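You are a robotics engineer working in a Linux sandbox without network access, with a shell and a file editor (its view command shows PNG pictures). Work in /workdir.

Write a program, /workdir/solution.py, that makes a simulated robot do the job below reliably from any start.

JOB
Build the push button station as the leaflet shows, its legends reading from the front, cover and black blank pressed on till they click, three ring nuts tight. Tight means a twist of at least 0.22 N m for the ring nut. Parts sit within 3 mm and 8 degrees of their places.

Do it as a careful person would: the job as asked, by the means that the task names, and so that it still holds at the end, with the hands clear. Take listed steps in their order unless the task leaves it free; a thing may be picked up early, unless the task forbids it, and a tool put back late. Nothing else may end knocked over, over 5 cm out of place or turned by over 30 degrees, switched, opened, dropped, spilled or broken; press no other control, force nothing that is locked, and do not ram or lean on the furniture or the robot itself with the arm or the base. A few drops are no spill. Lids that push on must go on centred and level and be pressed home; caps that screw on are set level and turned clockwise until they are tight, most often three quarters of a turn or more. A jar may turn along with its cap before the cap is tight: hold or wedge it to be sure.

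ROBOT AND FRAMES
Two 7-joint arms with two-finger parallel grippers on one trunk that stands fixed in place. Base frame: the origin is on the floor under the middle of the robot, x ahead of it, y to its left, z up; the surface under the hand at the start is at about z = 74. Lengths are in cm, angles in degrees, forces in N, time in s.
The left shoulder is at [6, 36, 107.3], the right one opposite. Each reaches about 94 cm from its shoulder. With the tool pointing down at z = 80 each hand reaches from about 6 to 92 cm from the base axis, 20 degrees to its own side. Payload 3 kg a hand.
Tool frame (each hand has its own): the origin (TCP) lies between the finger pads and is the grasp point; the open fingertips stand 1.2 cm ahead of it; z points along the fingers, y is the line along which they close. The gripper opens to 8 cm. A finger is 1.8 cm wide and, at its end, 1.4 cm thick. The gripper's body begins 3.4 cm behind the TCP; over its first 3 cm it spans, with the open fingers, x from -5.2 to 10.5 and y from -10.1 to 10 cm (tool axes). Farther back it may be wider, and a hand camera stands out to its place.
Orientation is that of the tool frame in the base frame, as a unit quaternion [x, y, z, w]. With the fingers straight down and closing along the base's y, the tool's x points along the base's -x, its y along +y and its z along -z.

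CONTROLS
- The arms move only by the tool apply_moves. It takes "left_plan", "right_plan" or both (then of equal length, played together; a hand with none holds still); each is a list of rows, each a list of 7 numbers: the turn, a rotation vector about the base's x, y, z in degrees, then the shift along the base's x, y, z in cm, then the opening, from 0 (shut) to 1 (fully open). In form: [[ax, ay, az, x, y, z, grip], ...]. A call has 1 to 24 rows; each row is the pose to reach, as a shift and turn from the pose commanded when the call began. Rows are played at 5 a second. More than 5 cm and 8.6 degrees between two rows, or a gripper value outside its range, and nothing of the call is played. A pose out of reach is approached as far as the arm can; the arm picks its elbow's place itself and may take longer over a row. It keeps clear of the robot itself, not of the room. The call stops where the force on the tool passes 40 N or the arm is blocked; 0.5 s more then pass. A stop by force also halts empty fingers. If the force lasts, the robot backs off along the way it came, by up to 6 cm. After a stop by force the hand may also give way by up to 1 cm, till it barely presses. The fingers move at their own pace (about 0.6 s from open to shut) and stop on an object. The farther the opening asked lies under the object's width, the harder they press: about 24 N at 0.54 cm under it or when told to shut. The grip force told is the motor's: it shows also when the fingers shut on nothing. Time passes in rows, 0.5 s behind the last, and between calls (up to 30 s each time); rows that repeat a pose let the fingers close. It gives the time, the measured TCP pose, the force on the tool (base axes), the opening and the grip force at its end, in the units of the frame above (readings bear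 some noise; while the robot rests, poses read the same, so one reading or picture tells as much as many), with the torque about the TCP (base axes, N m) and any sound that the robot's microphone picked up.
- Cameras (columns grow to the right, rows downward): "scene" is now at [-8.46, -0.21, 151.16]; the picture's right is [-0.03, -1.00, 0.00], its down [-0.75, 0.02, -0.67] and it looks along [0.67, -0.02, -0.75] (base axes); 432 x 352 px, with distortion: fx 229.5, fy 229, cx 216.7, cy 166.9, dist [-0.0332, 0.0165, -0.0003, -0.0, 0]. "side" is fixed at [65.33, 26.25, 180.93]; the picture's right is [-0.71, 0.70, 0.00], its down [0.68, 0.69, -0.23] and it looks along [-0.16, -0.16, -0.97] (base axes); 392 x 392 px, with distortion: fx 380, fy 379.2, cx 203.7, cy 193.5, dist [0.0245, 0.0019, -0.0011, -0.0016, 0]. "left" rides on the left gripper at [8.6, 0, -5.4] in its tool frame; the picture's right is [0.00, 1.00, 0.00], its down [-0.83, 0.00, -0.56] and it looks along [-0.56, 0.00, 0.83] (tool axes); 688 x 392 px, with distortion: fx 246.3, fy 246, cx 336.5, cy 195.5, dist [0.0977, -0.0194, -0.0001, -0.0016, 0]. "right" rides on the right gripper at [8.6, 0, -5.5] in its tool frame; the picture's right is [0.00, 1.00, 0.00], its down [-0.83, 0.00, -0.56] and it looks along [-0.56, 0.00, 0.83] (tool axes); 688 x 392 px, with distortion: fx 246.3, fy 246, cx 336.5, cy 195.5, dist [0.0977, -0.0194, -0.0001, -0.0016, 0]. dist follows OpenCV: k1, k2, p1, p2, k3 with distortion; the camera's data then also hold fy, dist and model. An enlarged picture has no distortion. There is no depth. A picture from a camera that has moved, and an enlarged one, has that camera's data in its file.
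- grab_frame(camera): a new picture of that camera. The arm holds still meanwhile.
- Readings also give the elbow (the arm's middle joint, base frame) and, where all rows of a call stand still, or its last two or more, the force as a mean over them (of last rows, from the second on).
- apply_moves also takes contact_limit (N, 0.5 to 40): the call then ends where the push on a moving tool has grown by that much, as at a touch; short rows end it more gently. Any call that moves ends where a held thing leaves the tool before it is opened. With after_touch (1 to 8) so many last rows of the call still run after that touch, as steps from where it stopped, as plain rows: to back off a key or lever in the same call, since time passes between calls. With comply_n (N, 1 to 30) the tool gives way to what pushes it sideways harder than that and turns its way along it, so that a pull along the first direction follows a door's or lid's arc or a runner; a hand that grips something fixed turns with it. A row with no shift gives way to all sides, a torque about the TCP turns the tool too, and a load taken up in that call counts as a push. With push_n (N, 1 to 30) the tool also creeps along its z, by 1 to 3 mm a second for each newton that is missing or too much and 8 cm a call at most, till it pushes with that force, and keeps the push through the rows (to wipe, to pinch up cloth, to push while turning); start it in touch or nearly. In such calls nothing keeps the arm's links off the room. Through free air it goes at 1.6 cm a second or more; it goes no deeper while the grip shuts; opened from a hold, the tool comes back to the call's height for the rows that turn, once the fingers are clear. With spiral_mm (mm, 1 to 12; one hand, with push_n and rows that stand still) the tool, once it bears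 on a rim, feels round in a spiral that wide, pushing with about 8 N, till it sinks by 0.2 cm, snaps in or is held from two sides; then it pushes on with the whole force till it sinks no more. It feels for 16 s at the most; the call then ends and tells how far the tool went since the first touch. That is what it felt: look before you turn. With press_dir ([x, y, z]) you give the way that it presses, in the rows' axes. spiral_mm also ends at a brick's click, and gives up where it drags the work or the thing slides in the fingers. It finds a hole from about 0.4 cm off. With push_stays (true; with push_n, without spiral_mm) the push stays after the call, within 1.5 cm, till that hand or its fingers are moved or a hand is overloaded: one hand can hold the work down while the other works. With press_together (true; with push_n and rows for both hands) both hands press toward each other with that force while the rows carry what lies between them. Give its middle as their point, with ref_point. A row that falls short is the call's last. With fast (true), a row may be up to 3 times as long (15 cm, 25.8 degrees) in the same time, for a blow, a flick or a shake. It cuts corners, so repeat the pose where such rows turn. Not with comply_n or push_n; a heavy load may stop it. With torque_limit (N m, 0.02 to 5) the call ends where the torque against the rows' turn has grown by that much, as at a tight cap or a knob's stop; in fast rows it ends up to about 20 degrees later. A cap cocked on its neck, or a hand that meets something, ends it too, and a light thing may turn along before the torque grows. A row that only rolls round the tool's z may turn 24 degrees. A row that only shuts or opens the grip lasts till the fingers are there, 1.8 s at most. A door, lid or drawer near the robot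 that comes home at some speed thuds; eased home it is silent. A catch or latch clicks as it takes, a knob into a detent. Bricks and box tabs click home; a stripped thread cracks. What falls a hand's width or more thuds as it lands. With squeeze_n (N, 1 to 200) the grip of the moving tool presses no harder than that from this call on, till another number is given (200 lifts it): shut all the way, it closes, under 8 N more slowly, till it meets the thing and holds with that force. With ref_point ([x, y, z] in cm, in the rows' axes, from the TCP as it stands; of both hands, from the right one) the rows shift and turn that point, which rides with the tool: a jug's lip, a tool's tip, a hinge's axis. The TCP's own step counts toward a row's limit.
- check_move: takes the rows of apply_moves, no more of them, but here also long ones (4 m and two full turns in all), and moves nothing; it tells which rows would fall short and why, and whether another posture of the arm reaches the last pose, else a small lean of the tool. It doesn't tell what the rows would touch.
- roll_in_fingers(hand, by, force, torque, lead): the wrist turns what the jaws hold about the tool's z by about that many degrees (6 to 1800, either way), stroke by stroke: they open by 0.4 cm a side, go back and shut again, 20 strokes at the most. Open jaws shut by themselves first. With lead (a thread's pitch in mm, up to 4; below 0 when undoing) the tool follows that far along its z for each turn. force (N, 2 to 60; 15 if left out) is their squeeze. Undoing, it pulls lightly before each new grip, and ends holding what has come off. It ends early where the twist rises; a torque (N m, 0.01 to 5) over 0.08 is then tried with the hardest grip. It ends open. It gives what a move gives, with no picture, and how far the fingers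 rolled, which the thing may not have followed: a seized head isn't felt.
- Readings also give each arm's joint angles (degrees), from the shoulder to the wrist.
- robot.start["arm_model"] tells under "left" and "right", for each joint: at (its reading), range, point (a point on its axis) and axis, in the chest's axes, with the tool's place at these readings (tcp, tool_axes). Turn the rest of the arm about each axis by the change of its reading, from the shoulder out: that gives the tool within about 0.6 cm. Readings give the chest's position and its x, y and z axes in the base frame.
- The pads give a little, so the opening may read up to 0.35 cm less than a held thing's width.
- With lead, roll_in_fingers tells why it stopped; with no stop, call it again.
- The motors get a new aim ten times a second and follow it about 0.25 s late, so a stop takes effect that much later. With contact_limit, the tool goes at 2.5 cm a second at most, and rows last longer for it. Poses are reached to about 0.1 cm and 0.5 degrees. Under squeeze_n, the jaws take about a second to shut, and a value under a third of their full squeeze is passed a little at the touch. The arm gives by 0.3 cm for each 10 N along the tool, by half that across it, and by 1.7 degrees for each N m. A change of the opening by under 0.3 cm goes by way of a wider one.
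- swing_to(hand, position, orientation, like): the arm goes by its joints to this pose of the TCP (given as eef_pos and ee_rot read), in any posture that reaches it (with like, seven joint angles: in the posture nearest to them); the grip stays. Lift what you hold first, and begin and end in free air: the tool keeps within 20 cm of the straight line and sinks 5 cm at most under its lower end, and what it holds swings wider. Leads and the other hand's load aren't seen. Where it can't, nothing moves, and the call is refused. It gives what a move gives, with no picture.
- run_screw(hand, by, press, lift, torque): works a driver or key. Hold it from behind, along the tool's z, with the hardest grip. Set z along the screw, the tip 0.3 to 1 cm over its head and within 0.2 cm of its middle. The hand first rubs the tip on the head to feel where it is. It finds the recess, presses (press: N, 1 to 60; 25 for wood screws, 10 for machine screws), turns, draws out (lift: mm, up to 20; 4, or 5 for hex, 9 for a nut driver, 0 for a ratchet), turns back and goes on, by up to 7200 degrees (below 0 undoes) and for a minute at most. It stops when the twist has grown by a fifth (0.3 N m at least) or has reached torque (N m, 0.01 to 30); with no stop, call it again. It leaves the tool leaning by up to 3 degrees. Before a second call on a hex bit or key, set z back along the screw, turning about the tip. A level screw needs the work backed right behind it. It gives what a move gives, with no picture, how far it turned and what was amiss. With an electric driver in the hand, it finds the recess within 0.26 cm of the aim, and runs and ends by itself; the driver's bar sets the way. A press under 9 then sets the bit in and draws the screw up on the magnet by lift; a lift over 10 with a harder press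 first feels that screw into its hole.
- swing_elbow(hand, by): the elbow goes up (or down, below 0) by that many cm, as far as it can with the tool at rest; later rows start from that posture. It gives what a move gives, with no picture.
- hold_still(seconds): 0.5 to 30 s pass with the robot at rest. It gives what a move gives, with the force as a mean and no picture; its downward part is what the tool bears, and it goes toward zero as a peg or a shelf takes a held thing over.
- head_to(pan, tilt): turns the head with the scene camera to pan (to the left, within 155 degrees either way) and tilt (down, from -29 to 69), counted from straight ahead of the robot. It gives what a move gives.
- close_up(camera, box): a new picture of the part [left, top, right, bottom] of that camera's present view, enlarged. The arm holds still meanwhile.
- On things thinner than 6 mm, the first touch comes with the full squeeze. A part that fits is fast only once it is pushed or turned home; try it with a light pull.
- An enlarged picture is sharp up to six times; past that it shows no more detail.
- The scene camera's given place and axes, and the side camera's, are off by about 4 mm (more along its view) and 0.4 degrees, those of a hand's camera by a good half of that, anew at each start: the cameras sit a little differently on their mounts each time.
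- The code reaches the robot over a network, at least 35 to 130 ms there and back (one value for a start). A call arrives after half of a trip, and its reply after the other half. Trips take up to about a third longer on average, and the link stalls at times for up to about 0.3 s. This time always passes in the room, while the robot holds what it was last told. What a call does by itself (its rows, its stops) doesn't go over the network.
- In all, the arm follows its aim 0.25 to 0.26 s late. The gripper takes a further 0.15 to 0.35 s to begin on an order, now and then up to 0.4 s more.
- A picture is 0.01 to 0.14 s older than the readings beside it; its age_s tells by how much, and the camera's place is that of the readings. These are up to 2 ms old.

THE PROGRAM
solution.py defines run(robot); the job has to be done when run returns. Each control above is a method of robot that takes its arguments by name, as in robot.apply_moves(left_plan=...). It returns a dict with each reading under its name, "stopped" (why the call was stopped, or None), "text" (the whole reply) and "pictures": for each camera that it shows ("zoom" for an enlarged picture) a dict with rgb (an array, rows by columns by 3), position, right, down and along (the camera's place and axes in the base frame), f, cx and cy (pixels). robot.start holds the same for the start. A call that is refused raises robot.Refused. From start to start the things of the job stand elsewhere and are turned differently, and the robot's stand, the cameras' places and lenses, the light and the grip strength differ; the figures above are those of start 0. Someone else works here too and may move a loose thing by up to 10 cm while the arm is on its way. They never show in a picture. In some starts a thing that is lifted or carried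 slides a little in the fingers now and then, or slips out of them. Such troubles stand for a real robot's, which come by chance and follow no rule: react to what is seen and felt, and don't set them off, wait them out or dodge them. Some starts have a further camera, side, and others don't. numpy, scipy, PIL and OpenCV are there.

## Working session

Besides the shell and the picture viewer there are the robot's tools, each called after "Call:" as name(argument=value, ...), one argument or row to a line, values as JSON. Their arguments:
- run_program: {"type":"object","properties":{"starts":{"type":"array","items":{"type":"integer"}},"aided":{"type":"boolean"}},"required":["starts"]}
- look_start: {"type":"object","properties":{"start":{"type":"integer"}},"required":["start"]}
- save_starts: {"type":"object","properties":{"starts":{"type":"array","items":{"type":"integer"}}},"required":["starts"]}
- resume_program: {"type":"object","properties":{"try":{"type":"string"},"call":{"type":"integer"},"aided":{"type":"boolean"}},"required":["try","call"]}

Start 0 reads:
t: 0.0
left_eef_pos: [56.35, 24.05, 100.6]
left_ee_rot: [0.0, 1.0, 0.0, 0.0]
left_wrist_force: [-0.6, -0.4, 0.3]
left_ft_torque: [0.02, 0.02, 0.04]
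left_gripper_width: 8.03
left_finger_force: 0.1
left_joint angles: [8.2, -0.7, 5.1, 129.6, 0.1, 51.1, 13.3]
left_elbow: [13.68, 34.56, 139.04]
right_eef_pos: [60.4, -16.88, 104.58]
right_ee_rot: [0.0, 1.0, 0.0, 0.0]
right_wrist_force: [-0.7, -0.8, -0.5]
right_ft_torque: [0.03, -0.01, -0.02]
right_gripper_width: 7.98
right_finger_force: 0.2
right_joint angles: [14.7, 6.3, 4.8, 114.5, -0.6, 59.3, 19.8]
right_elbow: [16.82, -32.35, 137.62]
chest position: [0.01, -0.0, 107.29]
chest axes: [[1.0, 0.0, 0.0], [0.0, 1.0, 0.0], [0.0, 0.0, 1.0]]
head pan, tilt: [-1.5, 48.2]
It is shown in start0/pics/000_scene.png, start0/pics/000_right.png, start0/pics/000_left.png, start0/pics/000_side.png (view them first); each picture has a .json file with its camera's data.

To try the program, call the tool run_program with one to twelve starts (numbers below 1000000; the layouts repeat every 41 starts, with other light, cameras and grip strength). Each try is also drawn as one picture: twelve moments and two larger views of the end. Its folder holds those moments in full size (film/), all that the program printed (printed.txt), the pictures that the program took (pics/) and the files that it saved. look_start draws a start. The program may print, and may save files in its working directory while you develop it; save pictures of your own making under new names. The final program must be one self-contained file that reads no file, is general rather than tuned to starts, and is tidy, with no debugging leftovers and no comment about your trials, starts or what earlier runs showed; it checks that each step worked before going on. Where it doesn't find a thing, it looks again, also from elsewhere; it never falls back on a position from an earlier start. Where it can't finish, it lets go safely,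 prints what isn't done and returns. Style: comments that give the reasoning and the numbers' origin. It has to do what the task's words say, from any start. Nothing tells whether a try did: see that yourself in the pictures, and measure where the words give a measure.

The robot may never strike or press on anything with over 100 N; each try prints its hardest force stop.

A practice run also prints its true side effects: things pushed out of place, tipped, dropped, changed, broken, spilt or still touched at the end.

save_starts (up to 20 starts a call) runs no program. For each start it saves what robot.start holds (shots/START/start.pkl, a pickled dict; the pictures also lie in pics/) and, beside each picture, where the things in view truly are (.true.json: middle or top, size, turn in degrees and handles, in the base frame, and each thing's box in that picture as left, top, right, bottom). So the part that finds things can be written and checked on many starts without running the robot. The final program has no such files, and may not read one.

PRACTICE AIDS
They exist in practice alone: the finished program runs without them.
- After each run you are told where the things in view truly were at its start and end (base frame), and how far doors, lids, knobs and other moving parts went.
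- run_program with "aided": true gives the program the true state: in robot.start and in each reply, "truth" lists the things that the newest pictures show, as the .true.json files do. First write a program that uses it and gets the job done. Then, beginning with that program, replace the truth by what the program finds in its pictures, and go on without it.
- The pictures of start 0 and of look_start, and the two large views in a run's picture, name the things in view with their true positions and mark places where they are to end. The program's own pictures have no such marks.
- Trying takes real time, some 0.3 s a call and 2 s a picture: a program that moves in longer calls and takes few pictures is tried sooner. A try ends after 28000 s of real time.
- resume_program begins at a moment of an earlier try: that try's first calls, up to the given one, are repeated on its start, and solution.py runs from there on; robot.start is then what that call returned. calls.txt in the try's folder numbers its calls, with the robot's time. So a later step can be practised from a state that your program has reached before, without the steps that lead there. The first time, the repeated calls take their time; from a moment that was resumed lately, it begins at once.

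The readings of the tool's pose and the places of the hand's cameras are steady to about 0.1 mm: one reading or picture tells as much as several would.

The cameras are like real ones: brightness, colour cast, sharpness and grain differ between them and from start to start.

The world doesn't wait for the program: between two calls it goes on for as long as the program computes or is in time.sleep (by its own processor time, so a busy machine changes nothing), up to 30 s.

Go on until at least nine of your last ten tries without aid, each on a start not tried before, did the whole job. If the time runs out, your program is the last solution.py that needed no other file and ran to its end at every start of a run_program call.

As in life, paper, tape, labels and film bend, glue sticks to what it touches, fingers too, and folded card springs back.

```bash
cd /workdir; ls -laR . | head -50; cat start0/pics/*.json; nproc; free -g; python3 -c "import cv2,scipy,numpy; print(cv2.__version__, scipy.__version__, numpy.__version__)"
```

```text
.:
total 16
drwxr-xr-x  4 agent agent 4096 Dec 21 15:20 .
drwxr-xr-x 22 root  root  4096 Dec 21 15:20 ..
drwxr-xr-x  2 agent agent 4096 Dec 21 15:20 pics
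drwxr-xr-x  3 agent agent 4096 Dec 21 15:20 start0

./pics:
total 8
drwxr-xr-x 2 agent agent 4096 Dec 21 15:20 .
drwxr-xr-x 4 agent agent 4096 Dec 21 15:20 ..

./start0:
total 12
drwxr-xr-x 3 agent agent 4096 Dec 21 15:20 .
drwxr-xr-x 4 agent agent 4096 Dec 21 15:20 ..
drwxr-xr-x 2 agent agent 4096 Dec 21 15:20 pics

./start0/pics:
total 1136
drwxr-xr-x 2 agent agent   4096 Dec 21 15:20 .
drwxr-xr-x 3 agent agent   4096 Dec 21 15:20 ..
-rw-r--r-- 1 agent agent    272 Jan  1  1970 000_left.json
-rw-r--r-- 1 agent agent 321777 Jan  1  1970 000_left.png
-rw-r--r-- 1 agent agent    275 Jan  1  1970 000_right.json
-rw-r--r-- 1 agent agent 334896 Jan  1  1970 000_right.png
-rw-r--r-- 1 agent agent    274 Jan  1  1970 000_scene.json
-rw-r--r-- 1 agent agent 226397 Jan  1  1970 000_scene.png
-rw-r--r-- 1 agent agent    275 Jan  1  1970 000_side.json
-rw-r--r-- 1 agent agent 249595 Jan  1  1970 000_side.png
{"position": [47.82, 24.11, 106.26], "right": [-0.0006, 1.0, -0.0004], "down": [0.8264, 0.0007, 0.563], "along": [0.563, 0.0001, -0.8264], "f": 246.3, "cx": 336.5, "cy": 195.5, "fy": 246.0, "dist": [0.0977, -0.0194, -0.0001, -0.0016, 0], "model": "radial", "age_s": 0.121}{"position": [51.82, -16.93, 110.03], "right": [-0.0006, 1.0, -0.0002], "down": [0.8266, 0.0006, 0.5628], "along": [0.5628, 0.0002, -0.8266], "f": 246.3, "cx": 336.5, "cy": 195.5, "fy": 246.0, "dist": [0.0977, -0.0194, -0.0001, -0.0016, 0], "model": "radial", "age_s": 0.114}{"position": [-8.46, -0.21, 151.16], "right": [-0.0258, -0.9997, 0.0], "down": [-0.7456, 0.0192, -0.6661], "along": [0.6659, -0.0172, -0.7458], "f": 229.5, "cx": 216.7, "cy": 166.9, "fy": 229.0, "dist": [-0.0332, 0.0165, -0.0003, -0.0, 0], "model": "radial", "age_s": 0.122}{"position": [65.33, 26.25, 180.93], "right": [-0.7121, 0.7021, 0.0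], "down": [0.6839, 0.6936, -0.2263], "along": [-0.1589, -0.1611, -0.9741], "f": 380.0, "cx": 203.7, "cy": 193.5, "fy": 379.2, "dist": [0.0245, 0.0019, -0.0011, -0.0016, 0], "model": "radial", "age_s": 0.099}2
               total        used        free      shared  buff/cache   available
Mem:               3           0           3           0           0           3
Swap:              0           0           0
4.12.0 1.16.1 2.3.5
```

View /workdir/start0/pics/000_scene.png

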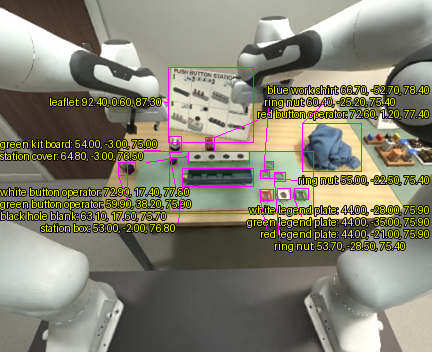

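View /workdir/start0/pics/000_right.png

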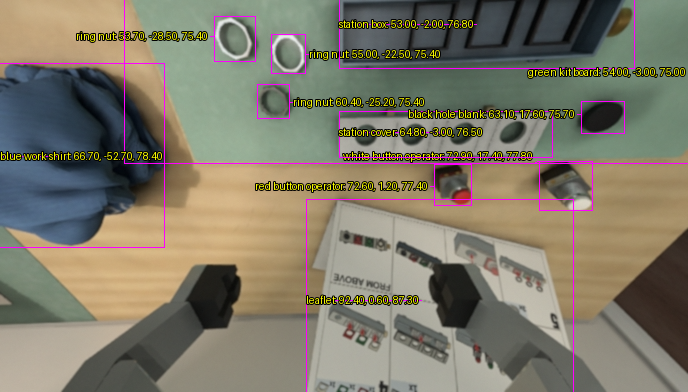

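View /workdir/start0/pics/000_left.png

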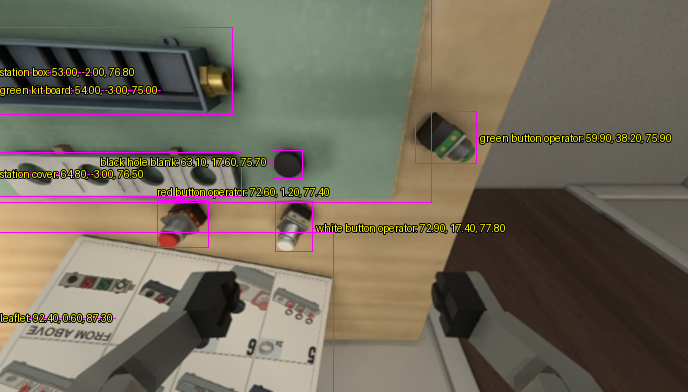

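View /workdir/start0/pics/000_side.png

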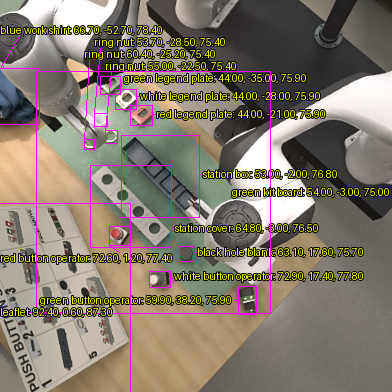

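Call:
save_starts(
  starts=[0,1,2,3,4,5,6,7,8,9,10,11,12,13,14,15,16,17,18,19],
)

```text
shots/0: start.pkl, pics/000_scene.true.json, pics/000_right.true.json, pics/000_left.true.json, pics/000_side.true.json
shots/1: start.pkl, pics/000_scene.true.json, pics/000_right.true.json, pics/000_left.true.json, pics/000_side.true.json
shots/2: start.pkl, pics/000_scene.true.json, pics/000_right.true.json, pics/000_left.true.json, pics/000_side.true.json
shots/3: start.pkl, pics/000_scene.true.json, pics/000_right.true.json, pics/000_left.true.json, pics/000_side.true.json
shots/4: start.pkl, pics/000_scene.true.json, pics/000_right.true.json, pics/000_left.true.json, pics/000_side.true.json
shots/5: start.pkl, pics/000_scene.true.json, pics/000_right.true.json, pics/000_left.true.json, pics/000_side.true.json
shots/6: start.pkl, pics/000_scene.true.json, pics/000_right.true.json, pics/000_left.true.json, pics/000_side.true.json
shots/7: start.pkl, pics/000_scene.true.json, pics/000_right.true.json, pics/000_left.true.json, pics/000_side.true.json
shots/8: start.pkl, pics/000_scene.true.json, pics/000_right.true.json, pics/000_left.true.json, pics/000_side.true.json
shots/9: start.pkl, pics/000_scene.true.json, pics/000_right.true.json, pics/000_left.true.json, pics/000_side.true.json
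shots/10: start.pkl, pics/000_scene.true.json, pics/000_right.true.json, pics/000_left.true.json, pics/000_side.true.json
shots/11: start.pkl, pics/000_scene.true.json, pics/000_right.true.json, pics/000_left.true.json, pics/000_side.true.json
shots/12: start.pkl, pics/000_scene.true.json, pics/000_right.true.json, pics/000_left.true.json, pics/000_side.true.json
shots/13: start.pkl, pics/000_scene.true.json, pics/000_right.true.json, pics/000_left.true.json, pics/000_side.true.json
shots/14: start.pkl, pics/000_scene.true.json, pics/000_right.true.json, pics/000_left.true.json, pics/000_side.true.json
shots/15: start.pkl, pics/000_scene.true.json, pics/000_right.true.json, pics/000_left.true.json, pics/000_side.true.json
shots/16: start.pkl, pics/000_scene.true.json, pics/000_right.true.json, pics/000_left.true.json, pics/000_side.true.json
shots/17: start.pkl, pics/000_scene.true.json, pics/000_right.true.json, pics/000_left.true.json, pics/000_side.true.json
shots/18: start.pkl, pics/000_scene.true.json, pics/000_right.true.json, pics/000_left.true.json, pics/000_side.true.json
shots/19: start.pkl, pics/000_scene.true.json, pics/000_right.true.json, pics/000_left.true.json, pics/000_side.true.json
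```

```bash
cd /workdir; cat > solution.py <<'EOF'
import numpy as np, pickle
def run(robot):
    print(robot.start.keys())
    print(robot.start['text'])
    print(dir(robot))
    r = robot.close_up(camera='scene', box=[160,60,260,145])
    print(r['text'])
    print({k:(v if k!='rgb' else v.shape) for k,v in r['pictures']['zoom'].items()})
    r = robot.close_up(camera='scene', box=[165,130,265,210])
    r = robot.close_up(camera='scene', box=[245,150,325,210])
    r = robot.close_up(camera='right', box=[300,190,580,392])
    r = robot.close_up(camera='left', box=[150,130,330,260])
    r = robot.close_up(camera='left', box=[390,90,500,180])
EOF
```

```text
(no output)
```

Call:
run_program(
  starts=[0],
  aided=true,
)

```text
start 0: the program ran to its end; ended at 0 s after 6 calls; force stops 0; side effects: none; picture: runs/002_start0/film.png
truly, at the start (base frame, cm): white button operator middle [72.9, 17.4, 77.8], turned -37.0 degrees; white legend plate middle [44.0, -28.0, 75.9], turned -90.0 degrees; green button operator middle [59.9, 38.2, 75.9], turned 148.0 degrees; green legend plate middle [44.0, -35.0, 75.9], turned -90.0 degrees; red button operator middle [72.6, 1.2, 77.4], turned 103.0 degrees; red legend plate middle [44.0, -21.0, 75.9], turned -90.0 degrees; station cover middle [64.8, -3.0, 76.5], turned -90.0 degrees; ring nut middle [55.0, -22.5, 75.4], turned -90.0 degrees; ring nut middle [60.4, -25.2, 75.4], turned -172.0 degrees; ring nut middle [53.7, -28.5, 75.4], turned -166.0 degrees; black hole blank middle [63.1, 17.6, 75.7], turned 47.0 degrees; station box middle [53.0, -2.0, 76.8], turned -90.0 degrees; green kit board middle [54.0, -3.0, 75.0], turned -90.0 degrees; leaflet middle [92.4, 0.6, 87.3], turned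 -107.0 degrees; blue work shirt middle [66.7, -52.7, 78.4]
truly, at the end (base frame, cm): white button operator middle [72.9, 17.4, 77.8], turned -37.0 degrees; white legend plate middle [44.0, -28.0, 75.9], turned -90.0 degrees; green button operator middle [59.9, 38.2, 75.9], turned 148.0 degrees; green legend plate middle [44.0, -35.0, 75.9], turned -90.0 degrees; red button operator middle [72.6, 1.2, 77.4], turned 103.0 degrees; red legend plate middle [44.0, -21.0, 75.9], turned -90.0 degrees; station cover middle [64.8, -3.0, 76.5], turned -90.0 degrees; ring nut middle [55.0, -22.5, 75.4], turned -90.0 degrees; ring nut middle [60.4, -25.2, 75.4], turned -172.0 degrees; ring nut middle [53.7, -28.5, 75.4], turned -166.0 degrees; black hole blank middle [63.1, 17.6, 75.7], turned 47.0 degrees; station box middle [53.0, -2.0, 76.8], turned -90.0 degrees; green kit board middle [54.0, -3.0, 75.0], turned -90.0 degrees; leaflet middle [92.4, 0.6, 87.3], turned -107.0 degrees; blue work shirt middle [66.7, -52.7, 78.4]
dict_keys(['stopped', 'text', 't', 'left_eef_pos', 'left_ee_rot', 'left_wrist_force', 'left_ft_torque', 'left_gripper_width', 'left_finger_force', 'left_joint angles', 'left_elbow', 'right_eef_pos', 'right_ee_rot', 'right_wrist_force', 'right_ft_torque', 'right_gripper_width', 'right_finger_force', 'right_joint angles', 'right_elbow', 'chest position', 'chest axes', 'head pan, tilt', 'truth', 'pictures', 'arm_model'])
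t: 0.0
left_eef_pos: [56.35, 24.05, 100.6]
left_ee_rot: [0.0, 1.0, 0.0, 0.0]
left_wrist_force: [-0.6, -0.4, 0.3]
left_ft_torque: [0.02, 0.02, 0.04]
left_gripper_width: 8.03
left_finger_force: 0.1
left_joint angles: [8.2, -0.7, 5.1, 129.6, 0.1, 51.1, 13.3]
left_elbow: [13.68, 34.56, 139.04]
right_eef_pos: [60.4, -16.88, 104.58]
right_ee_rot: [0.0, 1.0, 0.0, 0.0]
right_wrist_force: [-0.7, -0.8, -0.5]
right_ft_torque: [0.03, -0.01, -0.02]
right_gripper_width: 7.98
right_finger_force: 0.2
right_joint angles: [14.7, 6.3, 4.8, 114.5, -0.6, 59.3, 19.8]
right_elbow: [16.82, -32.35, 137.62]
chest position: [0.01, -0.0, 107.29]
chest axes: [[1.0, 0.0, 0.0], [0.0, 1.0, 0.0], [0.0, 0.0, 1.0]]
head pan, tilt: [-1.5, 48.2]
['Refused', '__class__', '__delattr__', '__dict__', '__dir__', '__doc__', '__eq__', '__firstlineno__', '__format__', '__ge__', '__getattr__', '__getattribute__', '__getstate__', '__gt__', '__hash__', '__init__', '__init_subclass__', '__le__', '__lt__', '__module__', '__ne__', '__new__', '__reduce__', '__reduce_ex__', '__repr__', '__setattr__', '__sizeof__', '__static_attributes__', '__str__', '__subclasshook__', '__weakref__', '_answer', '_n', 'start']
4.06 times; it has an f, cx and cy of its own
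{'position': array([ -8.46,  -0.21, 151.16]), 'right': array([-0.0258, -0.9997,  0.    ]), 'down': array([-0.7456,  0.0192, -0.6661]), 'along': array([ 0.6659, -0.0172, -0.7458]), 'f': 932.3, 'cx': 243.5, 'cy': 438.5, 'age_s': 0.123, 'rgb': (349, 432, 3)}
```

```bash
cd /workdir; find runs -type f | head -50; cat runs/002_start0/calls.txt; cat shots/0/pics/000_scene.true.json; python3 -c "
import pickle
d=pickle.load(open('shots/0/start.pkl','rb'))
print(d['arm_model'])
for k,v in d['pictures'].items(): print(k,{a:(b if a!='rgb' else b.shape) for a,b in v.items()})
"
```

```text
runs/002_start0/film/01_0s.png
runs/002_start0/film/11_0s.png
runs/002_start0/film/09_0s.png
runs/002_start0/film/03_0s.png
runs/002_start0/film/06_0s.png
runs/002_start0/film/02_0s.png
runs/002_start0/film/00_0s.png
runs/002_start0/film/04_0s.png
runs/002_start0/film/10_0s.png
runs/002_start0/film/08_0s.png
runs/002_start0/film/07_0s.png
runs/002_start0/film/05_0s.png
runs/002_start0/calls.txt
runs/002_start0/solution.py
runs/002_start0/printed.txt
runs/002_start0/pics/004_zoom.png
runs/002_start0/pics/000_scene.png
runs/002_start0/pics/003_zoom.json
runs/002_start0/pics/005_zoom.png
runs/002_start0/pics/000_left.json
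runs/002_start0/pics/000_left.png
runs/002_start0/pics/002_zoom.json
runs/002_start0/pics/000_scene.json
runs/002_start0/pics/000_right.png
runs/002_start0/pics/001_zoom.png
runs/002_start0/pics/001_zoom.json
runs/002_start0/pics/006_zoom.json
runs/002_start0/pics/006_zoom.png
runs/002_start0/pics/004_zoom.json
runs/002_start0/pics/000_side.json
runs/002_start0/pics/003_zoom.png
runs/002_start0/pics/002_zoom.png
runs/002_start0/pics/005_zoom.json
runs/002_start0/pics/000_right.json
runs/002_start0/pics/000_side.png
runs/002_start0/film.png
1 0.1 s close_up
2 0.1 s close_up
3 0.2 s close_up
4 0.3 s close_up
5 0.3 s close_up
6 0.4 s close_up
{"time_s": 0.0, "things": [{"name": "white button operator", "centre": [72.9, 17.4, 77.8], "size": [3.8, 3.8, 6.8], "yaw": -37.0, "tilt": 16, "foot_top_z": [73.9, 81.6], "box": [169, 136, 181, 152]}, {"name": "white legend plate", "centre": [44.0, -28.0, 75.9], "size": [4.4, 5.1, 0.3], "yaw": -90.0, "tilt": 0, "foot_top_z": [75.8, 76.1], "box": [277, 188, 290, 199]}, {"name": "green button operator", "centre": [59.9, 38.2, 75.9], "size": [3.8, 3.8, 6.8], "yaw": 148.0, "tilt": 88, "foot_top_z": [73.9, 77.9], "box": [118, 162, 135, 175]}, {"name": "green legend plate", "centre": [44.0, -35.0, 75.9], "size": [4.4, 5.1, 0.3], "yaw": -90.0, "tilt": 0, "foot_top_z": [75.8, 76.1], "box": [294, 188, 308, 199]}, {"name": "red button operator", "centre": [72.6, 1.2, 77.4], "size": [3.8, 3.8, 6.8], "yaw": 103.0, "tilt": 0, "foot_top_z": [74.0, 80.8], "box": [205, 137, 214, 151]}, {"name": "red legend plate", "centre": [44.0, -21.0, 75.9], "size": [4.4, 5.1, 0.3], "yaw": -90.0, "tilt": 0, "foot_top_z": [75.8, 76.1], "box": [260, 189, 273, 200]}, {"name": "station cover", "centre": [64.8, -3.0, 76.5], "size": [27.0, 5.6, 1.6], "yaw": -90.0, "tilt":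 0, "foot_top_z": [75.7, 77.3], "box": [188, 151, 249, 163]}, {"name": "ring nut", "centre": [55.0, -22.5, 75.4], "size": [3.8, 3.8, 1.0], "yaw": -90.0, "tilt": 0, "foot_top_z": [74.9, 75.9], "box": [260, 170, 269, 178]}, {"name": "ring nut", "centre": [60.4, -25.2, 75.4], "size": [3.8, 3.8, 1.0], "yaw": -172.0, "tilt": 0, "foot_top_z": [74.9, 75.9], "box": [264, 161, 273, 169]}, {"name": "ring nut", "centre": [53.7, -28.5, 75.4], "size": [3.8, 3.8, 1.0], "yaw": -166.0, "tilt": 0, "foot_top_z": [74.9, 75.9], "box": [274, 172, 285, 181]}, {"name": "black hole blank", "centre": [63.1, 17.6, 75.7], "size": [3.8, 3.8, 1.7], "yaw": 47.0, "tilt": 0, "foot_top_z": [74.9, 76.6], "box": [169, 157, 177, 165]}, {"name": "station box", "centre": [53.0, -2.0, 76.8], "size": [29.0, 7.0, 3.8], "yaw": -90.0, "tilt": 0, "foot_top_z": [74.9, 78.7], "box": [182, 168, 253, 186]}, {"name": "green kit board", "centre": [54.0, -3.0, 75.0], "size": [72.0, 32.0, 2.1], "yaw": -90.0, "tilt": 0, "foot_top_z": [74.0, 76.1], "box": [127, 151, 313, 213]}, {"name": "leaflet", "centre": [92.4, 0.6, 87.3], "size": [42.0, 19.3, 26.5], "yaw": -107.0, "tilt": 0, "foot_top_z": [74.0, 100.5], "box": [168, 67, 253, 142]}, {"name": "blue work shirt", "centre": [66.7, -52.7, 78.4], "corners": [[57.7, -45.6, 74.3], [60.2, -67.5, 74.7], [75.2, -62.8, 74.2], [73.0, -45.2, 80.1]], "top_z": 88.4, "box": [302, 123, 361, 171]}]}{'left': {'at': [8.21, -0.69, 5.14, 129.58, 0.07, 51.11, 13.31], 'range': [[-164.0, 164.0], [-99.0, 99.0], [-164.0, 164.0], [6.0, 174.0], [-164.0, 164.0], [-33.0, 179.0], [-209.0, 119.0]], 'point': [[6.0, 36.0, 0.0], [6.0, 36.0, 0.0], [5.63, 36.05, 31.6], [13.65, 34.15, 31.7], [47.77, 26.07, 14.01], [47.77, 26.07, 14.01], [56.34, 24.04, 3.31]], 'axis': [[0.0, 0.0, -1.0], [0.1429, 0.9897, 0.0], [0.0119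, -0.0017, -0.9999], [0.231, 0.973, 0.0011], [-0.7574, 0.1791, 0.6279], [0.2302, 0.9731, 0.0001], [0.0, -0.0001, 1.0]], 'slides': [False, False, False, False, False, False, False], 'tcp': [56.34, 24.04, -6.69], 'tool_axes': [[-1.0, 0.0, 0.0], [0.0, 1.0, 0.0001], [0.0, 0.0001, -1.0]]}, 'right': {'at': [14.68, 6.26, 4.83, 114.5, -0.61, 59.26, 19.79], 'range': [[-164.0, 164.0], [-99.0, 99.0], [-164.0, 164.0], [6.0, 174.0], [-164.0, 164.0], [-33.0, 179.0], [-209.0, 119.0]], 'point': [[6.0, -36.0, 0.0], [6.0, -36.0, 0.0], [9.33, -35.13, 31.41], [17.06, -32.38, 30.51], [52.12, -19.86, 17.98], [52.12, -19.86, 17.98], [60.4, -16.88, 7.28]], 'axis': [[0.0, 0.0, 1.0], [-0.2534, 0.9674, 0.0], [0.1055, 0.0276, 0.994], [-0.3334, 0.9427, 0.0092], [0.8088, 0.291, -0.5111], [-0.3386, 0.9409, 0.0], [0.0001, 0.0001, -1.0]], 'slides': [False, False, False, False, False, False, False], 'tcp': [60.4, -16.88, -2.72], 'tool_axes': [[-1.0, 0.0, -0.0001], [0.0, 1.0, 0.0001], [0.0001, 0.0001, -1.0]]}}
scene {'position': array([ -8.46,  -0.21, 151.16]), 'right': array([-0.0258, -0.9997,  0.    ]), 'down': array([-0.7456,  0.0192, -0.6661]), 'along': array([ 0.6659, -0.0172, -0.7458]), 'f': 229.5, 'cx': 216.7, 'cy': 166.9, 'fy': 229.0, 'dist': array([-0.0332,  0.0165, -0.0003, -0.    ,  0.    ]), 'model': 'radial', 'age_s': 0.122, 'rgb': (352, 432, 3)}
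right {'position': array([ 51.82, -16.93, 110.03]), 'right': array([-6.e-04,  1.e+00, -2.e-04]), 'down': array([8.266e-01, 6.000e-04, 5.628e-01]), 'along': array([ 5.628e-01,  2.000e-04, -8.266e-01]), 'f': 246.3, 'cx': 336.5, 'cy': 195.5, 'fy': 246.0, 'dist': array([ 0.0977, -0.0194, -0.0001, -0.0016,  0.    ]), 'model': 'radial', 'age_s': 0.114, 'rgb': (392, 688, 3)}
left {'position': array([ 47.82,  24.11, 106.26]), 'right': array([-6.e-04,  1.e+00, -4.e-04]), 'down': array([8.264e-01, 7.000e-04, 5.630e-01]), 'along': array([ 5.630e-01,  1.000e-04, -8.264e-01]), 'f': 246.3, 'cx': 336.5, 'cy': 195.5, 'fy': 246.0, 'dist': array([ 0.0977, -0.0194, -0.0001, -0.0016,  0.    ]), 'model': 'radial', 'age_s': 0.121, 'rgb': (392, 688, 3)}
side {'position': array([ 65.33,  26.25, 180.93]), 'right': array([-0.7121,  0.7021,  0.    ]), 'down': array([ 0.6839,  0.6936, -0.2263]), 'along': array([-0.1589, -0.1611, -0.9741]), 'f': 380.0, 'cx': 203.7, 'cy': 193.5, 'fy': 379.2, 'dist': array([ 0.0245,  0.0019, -0.0011, -0.0016,  0.    ]), 'model': 'radial', 'age_s': 0.099, 'rgb': (392, 392, 3)}
```

View /workdir/runs/002_start0/film.png

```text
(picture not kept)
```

```bash
cd /workdir; mkdir -p tmp; cat > mont.py <<'EOF'
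import sys, cv2, numpy as np
def mont(ims, cols, W=None, labels=None):
    if W is None: W=max(i.shape[1] for i in ims)
    ims=[cv2.resize(i,(W,int(round(i.shape[0]*W/i.shape[1]))),interpolation=cv2.INTER_CUBIC if W>i.shape[1] else cv2.INTER_AREA) for i in ims]
    if labels:
        for i,l in zip(ims,labels):
            cv2.putText(i,l,(3,14),0,0.5,(0,0,0),3); cv2.putText(i,l,(3,14),0,0.5,(0,255,255),1)
    rows=[]
    for k in range(0,len(ims),cols):
        r=ims[k:k+cols]; H=max(i.shape[0] for i in r)
        row=np.zeros((H,W*cols,3),np.uint8)
        for j,i in enumerate(r): row[:i.shape[0],j*W:(j+1)*W]=i
        rows.append(row)
    return np.vstack(rows)
if __name__=='__main__':
    out,cols,W=sys.argv[1],int(sys.argv[2]),int(sys.argv[3])
    fs=sys.argv[4:]
    import os
    cv2.imwrite(out,mont([cv2.imread(f) for f in fs],cols,W,[f.split('/')[1][-10:]+' '+os.path.basename(f)[:-4] if f.count('/')>1 else os.path.basename(f)[:-4] for f in fs]))
EOF
python3 mont.py tmp/m.png 2 760 runs/002_start0/pics/00[1-6]_zoom.png
```

```text
(no output)
```

View /workdir/tmp/m.png

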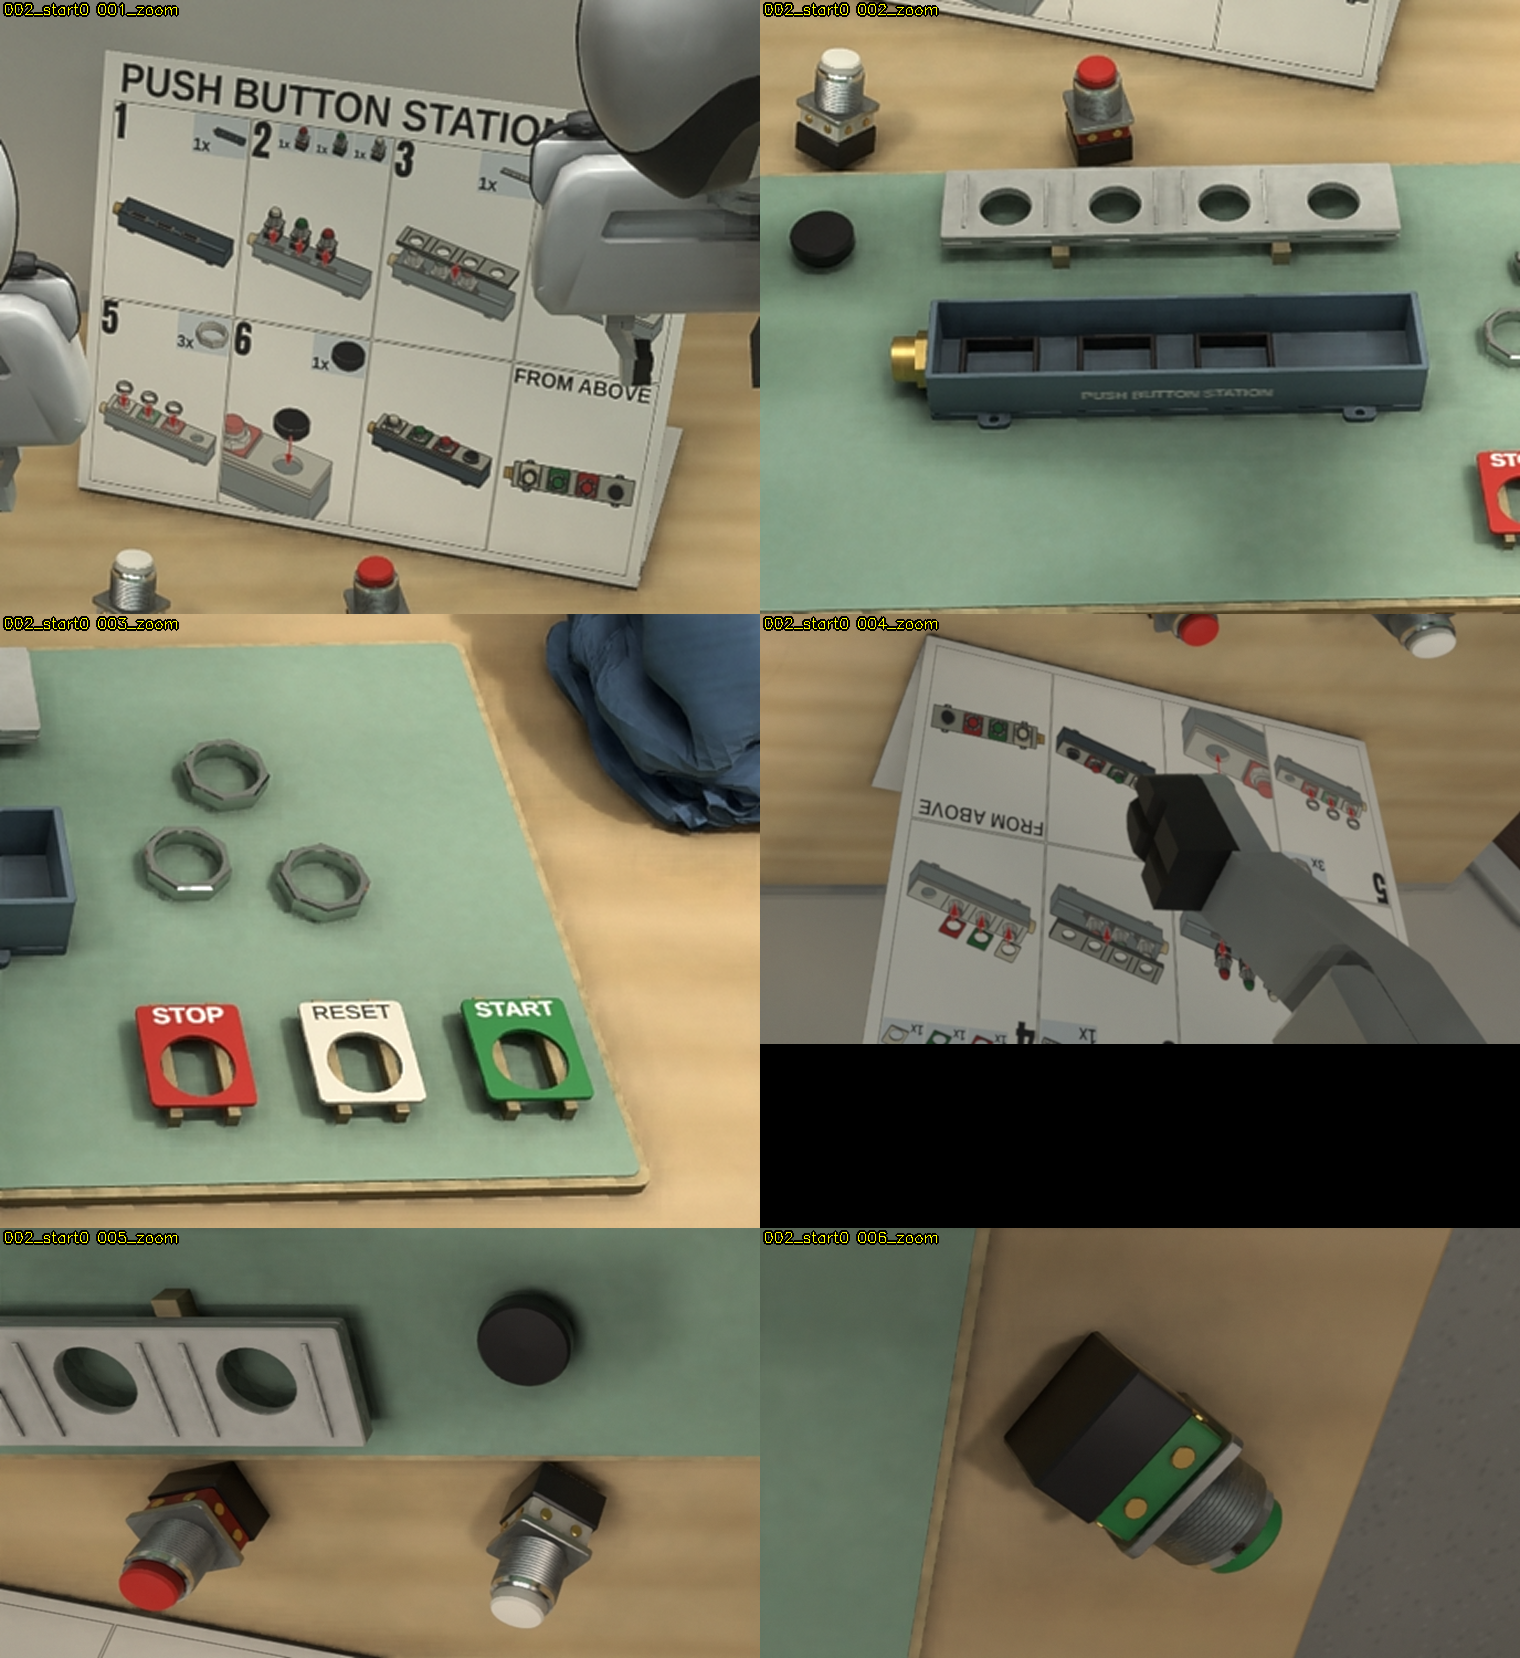

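```bash
cd /workdir; python3 - <<'EOF'
import json,glob
for s in range(20):
    T={}
    for f in sorted(glob.glob(f'shots/{s}/pics/*.true.json')):
        seen={}
        for t in json.load(open(f))['things']:
            T[(t['name'],tuple(t['centre']) if 'centre' in t else None)]=t
    print('--',s, [f.split('_')[-1][:-10] for f in sorted(glob.glob(f'shots/{s}/pics/*.true.json'))])
    for k,t in sorted(T.items()):
        print('  ',t['name'][:22].ljust(22),t.get('centre'),t.get('size'),t.get('yaw'),t.get('tilt'),t.get('foot_top_z'))
    if s>=5: break
EOF
python3 mont.py tmp/m.png 4 480 $(for i in $(seq 0 19); do echo shots/$i/pics/000_scene.png; done)
```

```text
-- 0 ['left', 'right', 'scene', 'side']
   black hole blank       [63.1, 17.6, 75.7] [3.8, 3.8, 1.7] 47.0 0 [74.9, 76.6]
   blue work shirt        [66.7, -52.7, 78.4] None None None None
   green button operator  [59.9, 38.2, 75.9] [3.8, 3.8, 6.8] 148.0 88 [73.9, 77.9]
   green kit board        [54.0, -3.0, 75.0] [72.0, 32.0, 2.1] -90.0 0 [74.0, 76.1]
   green legend plate     [44.0, -35.0, 75.9] [4.4, 5.1, 0.3] -90.0 0 [75.8, 76.1]
   leaflet                [92.4, 0.6, 87.3] [42.0, 19.3, 26.5] -107.0 0 [74.0, 100.5]
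   red button operator    [72.6, 1.2, 77.4] [3.8, 3.8, 6.8] 103.0 0 [74.0, 80.8]
   red legend plate       [44.0, -21.0, 75.9] [4.4, 5.1, 0.3] -90.0 0 [75.8, 76.1]
   ring nut               [53.7, -28.5, 75.4] [3.8, 3.8, 1.0] -166.0 0 [74.9, 75.9]
   ring nut               [55.0, -22.5, 75.4] [3.8, 3.8, 1.0] -90.0 0 [74.9, 75.9]
   ring nut               [60.4, -25.2, 75.4] [3.8, 3.8, 1.0] -172.0 0 [74.9, 75.9]
   station box            [53.0, -2.0, 76.8] [29.0, 7.0, 3.8] -90.0 0 [74.9, 78.7]
   station cover          [64.8, -3.0, 76.5] [27.0, 5.6, 1.6] -90.0 0 [75.7, 77.3]
   white button operator  [72.9, 17.4, 77.8] [3.8, 3.8, 6.8] -37.0 16 [73.9, 81.6]
   white legend plate     [44.0, -28.0, 75.9] [4.4, 5.1, 0.3] -90.0 0 [75.8, 76.1]
-- 1 ['left', 'right', 'scene', 'side']
   black hole blank       [61.9, 18.1, 75.7] [3.8, 3.8, 1.7] -52.0 0 [74.9, 76.6]
   green button operator  [48.7, 20.3, 78.3] [3.8, 3.8, 6.8] -69.0 0 [74.9, 81.7]
   green kit board        [49.0, -3.0, 75.0] [72.0, 32.0, 2.1] -90.0 0 [74.0, 76.1]
   green legend plate     [39.0, -35.0, 75.9] [4.4, 5.1, 0.3] -90.0 0 [75.8, 76.1]
   red button operator    [38.0, 17.2, 78.3] [3.8, 3.8, 6.8] -69.0 0 [74.9, 81.7]
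   red legend plate       [39.0, -21.0, 75.9] [4.4, 5.1, 0.3] -90.0 0 [75.8, 76.1]
   ring nut               [50.0, -34.9, 75.4] [3.8, 3.8, 1.0] -90.0 0 [74.9, 75.9]
   ring nut               [50.4, -24.1, 75.4] [3.8, 3.8, 1.0] 81.0 0 [74.9, 75.9]
   ring nut               [56.8, -27.6, 75.4] [3.8, 3.8, 1.0] 158.0 0 [74.9, 75.9]
   station box            [48.0, -2.0, 76.8] [29.0, 7.0, 3.8] -90.0 0 [74.9, 78.7]
   station cover          [59.8, -3.0, 76.5] [27.0, 5.6, 1.6] -90.0 0 [75.7, 77.3]
   white button operator  [51.5, 36.5, 77.4] [3.8, 3.8, 6.8] -93.0 0 [74.0, 80.8]
   white legend plate     [39.0, -28.0, 75.9] [4.4, 5.1, 0.3] -90.0 0 [75.8, 76.1]
-- 2 ['left', 'right', 'scene', 'side']
   black hole blank       [58.7, 12.4, 75.7] [3.8, 3.8, 1.7] -7.0 0 [74.9, 76.6]
   blue work shirt        [61.7, -57.7, 78.4] None None None None
   green button operator  [37.5, 14.3, 78.3] [3.8, 3.8, 6.8] 52.0 0 [74.9, 81.7]
   green kit board        [49.0, -8.0, 75.0] [72.0, 32.0, 2.1] -90.0 0 [74.0, 76.1]
   green legend plate     [39.0, -40.0, 75.9] [4.4, 5.1, 0.3] -90.0 0 [75.8, 76.1]
   leaflet                [85.4, -11.4, 87.3] [42.0, 19.3, 26.5] -84.0 0 [74.0, 100.5]
   red button operator    [54.6, 25.1, 78.3] [3.8, 3.8, 6.8] -167.0 0 [74.9, 81.7]
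   red legend plate       [39.0, -26.0, 75.9] [4.4, 5.1, 0.3] -90.0 0 [75.8, 76.1]
   ring nut               [48.7, -41.1, 75.4] [3.8, 3.8, 1.0] -166.0 0 [74.9, 75.9]
   ring nut               [50.0, -27.5, 75.4] [3.8, 3.8, 1.0] -90.0 0 [74.9, 75.9]
   ring nut               [55.0, -33.7, 75.4] [3.8, 3.8, 1.0] -90.0 0 [74.9, 75.9]
   station box            [48.0, -7.0, 76.8] [29.0, 7.0, 3.8] -90.0 0 [74.9, 78.7]
   station cover          [59.8, -8.0, 76.5] [27.0, 5.6, 1.6] -90.0 0 [75.7, 77.3]
   white button operator  [34.0, -9.3, 78.3] [3.8, 3.8, 6.8] 158.0 0 [74.9, 81.7]
   white legend plate     [39.0, -33.0, 75.9] [4.4, 5.1, 0.3] -90.0 0 [75.8, 76.1]
-- 3 ['left', 'right', 'scene', 'side']
   black hole blank       [65.0, 17.0, 75.7] [3.8, 3.8, 1.7] -90.0 0 [74.9, 76.6]
   green button operator  [74.8, 19.6, 77.4] [3.8, 3.8, 6.8] 3.0 0 [74.0, 80.8]
   green kit board        [54.0, -3.0, 75.0] [72.0, 32.0, 2.1] -90.0 0 [74.0, 76.1]
   green legend plate     [44.0, -35.0, 75.9] [4.4, 5.1, 0.3] -90.0 0 [75.8, 76.1]
   red button operator    [75.8, 29.8, 77.4] [3.8, 3.8, 6.8] 145.0 0 [74.0, 80.8]
   red legend plate       [44.0, -21.0, 75.9] [4.4, 5.1, 0.3] -90.0 0 [75.8, 76.1]
   ring nut               [55.0, -34.9, 75.4] [3.8, 3.8, 1.0] -90.0 0 [74.9, 75.9]
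   ring nut               [55.0, -22.5, 75.4] [3.8, 3.8, 1.0] -90.0 0 [74.9, 75.9]
   ring nut               [60.0, -28.7, 75.4] [3.8, 3.8, 1.0] -90.0 0 [74.9, 75.9]
   station box            [53.0, -2.0, 76.8] [29.0, 7.0, 3.8] -90.0 0 [74.9, 78.7]
   station cover          [64.8, -3.0, 76.5] [27.0, 5.6, 1.6] -90.0 0 [75.7, 77.3]
   white button operator  [38.1, 13.8, 78.3] [3.8, 3.8, 6.8] 2.0 0 [74.9, 81.7]
   white legend plate     [44.0, -28.0, 75.9] [4.4, 5.1, 0.3] -90.0 0 [75.8, 76.1]
-- 4 ['left', 'right', 'scene', 'side']
   black hole blank       [63.2, 20.1, 75.7] [3.8, 3.8, 1.7] -4.0 0 [74.9, 76.6]
   green button operator  [39.0, 33.7, 78.3] [3.8, 3.8, 6.8] -31.0 0 [74.9, 81.7]
   green kit board        [54.0, 2.0, 75.0] [72.0, 32.0, 2.1] -90.0 0 [74.0, 76.1]
   green legend plate     [44.0, -30.0, 75.9] [4.4, 5.1, 0.3] -90.0 0 [75.8, 76.1]
   leaflet                [88.3, 2.7, 87.3] [42.0, 19.3, 26.5] -75.0 0 [74.0, 100.5]
   red button operator    [56.4, 25.3, 78.3] [3.8, 3.8, 6.8] 151.0 0 [74.9, 81.7]
   red legend plate       [44.0, -16.0, 75.9] [4.4, 5.1, 0.3] -90.0 0 [75.8, 76.1]
   ring nut               [53.8, -15.9, 75.4] [3.8, 3.8, 1.0] 14.0 0 [74.9, 75.9]
   ring nut               [55.0, -29.9, 75.4] [3.8, 3.8, 1.0] -90.0 0 [74.9, 75.9]
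   ring nut               [60.0, -23.7, 75.4] [3.8, 3.8, 1.0] -90.0 0 [74.9, 75.9]
   station box            [53.0, 3.0, 76.8] [29.0, 7.0, 3.8] -90.0 0 [74.9, 78.7]
   station cover          [64.8, 2.0, 76.5] [27.0, 5.6, 1.6] -90.0 0 [75.7, 77.3]
   white button operator  [41.9, 25.6, 78.3] [3.8, 3.8, 6.8] 163.0 0 [74.9, 81.7]
   white legend plate     [44.0, -23.0, 75.9] [4.4, 5.1, 0.3] -90.0 0 [75.8, 76.1]
-- 5 ['left', 'right', 'scene', 'side']
   black hole blank       [66.4, 20.5, 75.7] [3.8, 3.8, 1.7] -136.0 0 [74.9, 76.6]
   green button operator  [39.3, 35.6, 78.3] [3.8, 3.8, 6.8] -164.0 0 [74.9, 81.7]
   green kit board        [54.0, 2.0, 75.0] [72.0, 32.0, 2.1] -90.0 0 [74.0, 76.1]
   green legend plate     [44.0, -30.0, 75.9] [4.4, 5.1, 0.3] -90.0 0 [75.8, 76.1]
   red button operator    [48.4, 24.9, 78.3] [3.8, 3.8, 6.8] -90.0 0 [74.9, 81.7]
   red legend plate       [44.0, -16.0, 75.9] [4.4, 5.1, 0.3] -90.0 0 [75.8, 76.1]
   ring nut               [55.0, -29.9, 75.4] [3.8, 3.8, 1.0] -90.0 0 [74.9, 75.9]
   ring nut               [55.0, -17.5, 75.4] [3.8, 3.8, 1.0] -90.0 0 [74.9, 75.9]
   ring nut               [60.0, -23.7, 75.4] [3.8, 3.8, 1.0] -90.0 0 [74.9, 75.9]
   station box            [53.0, 3.0, 76.8] [29.0, 7.0, 3.8] -90.0 0 [74.9, 78.7]
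   station cover          [65.4, -0.1, 76.5] [27.0, 5.6, 1.6] 80.0 0 [75.7, 77.3]
   white button operator  [35.8, 10.7, 77.4] [3.8, 3.8, 6.8] -94.0 0 [74.0, 80.8]
   white legend plate     [44.0, -23.0, 75.9] [4.4, 5.1, 0.3] -90.0 0 [75.8, 76.1]
```

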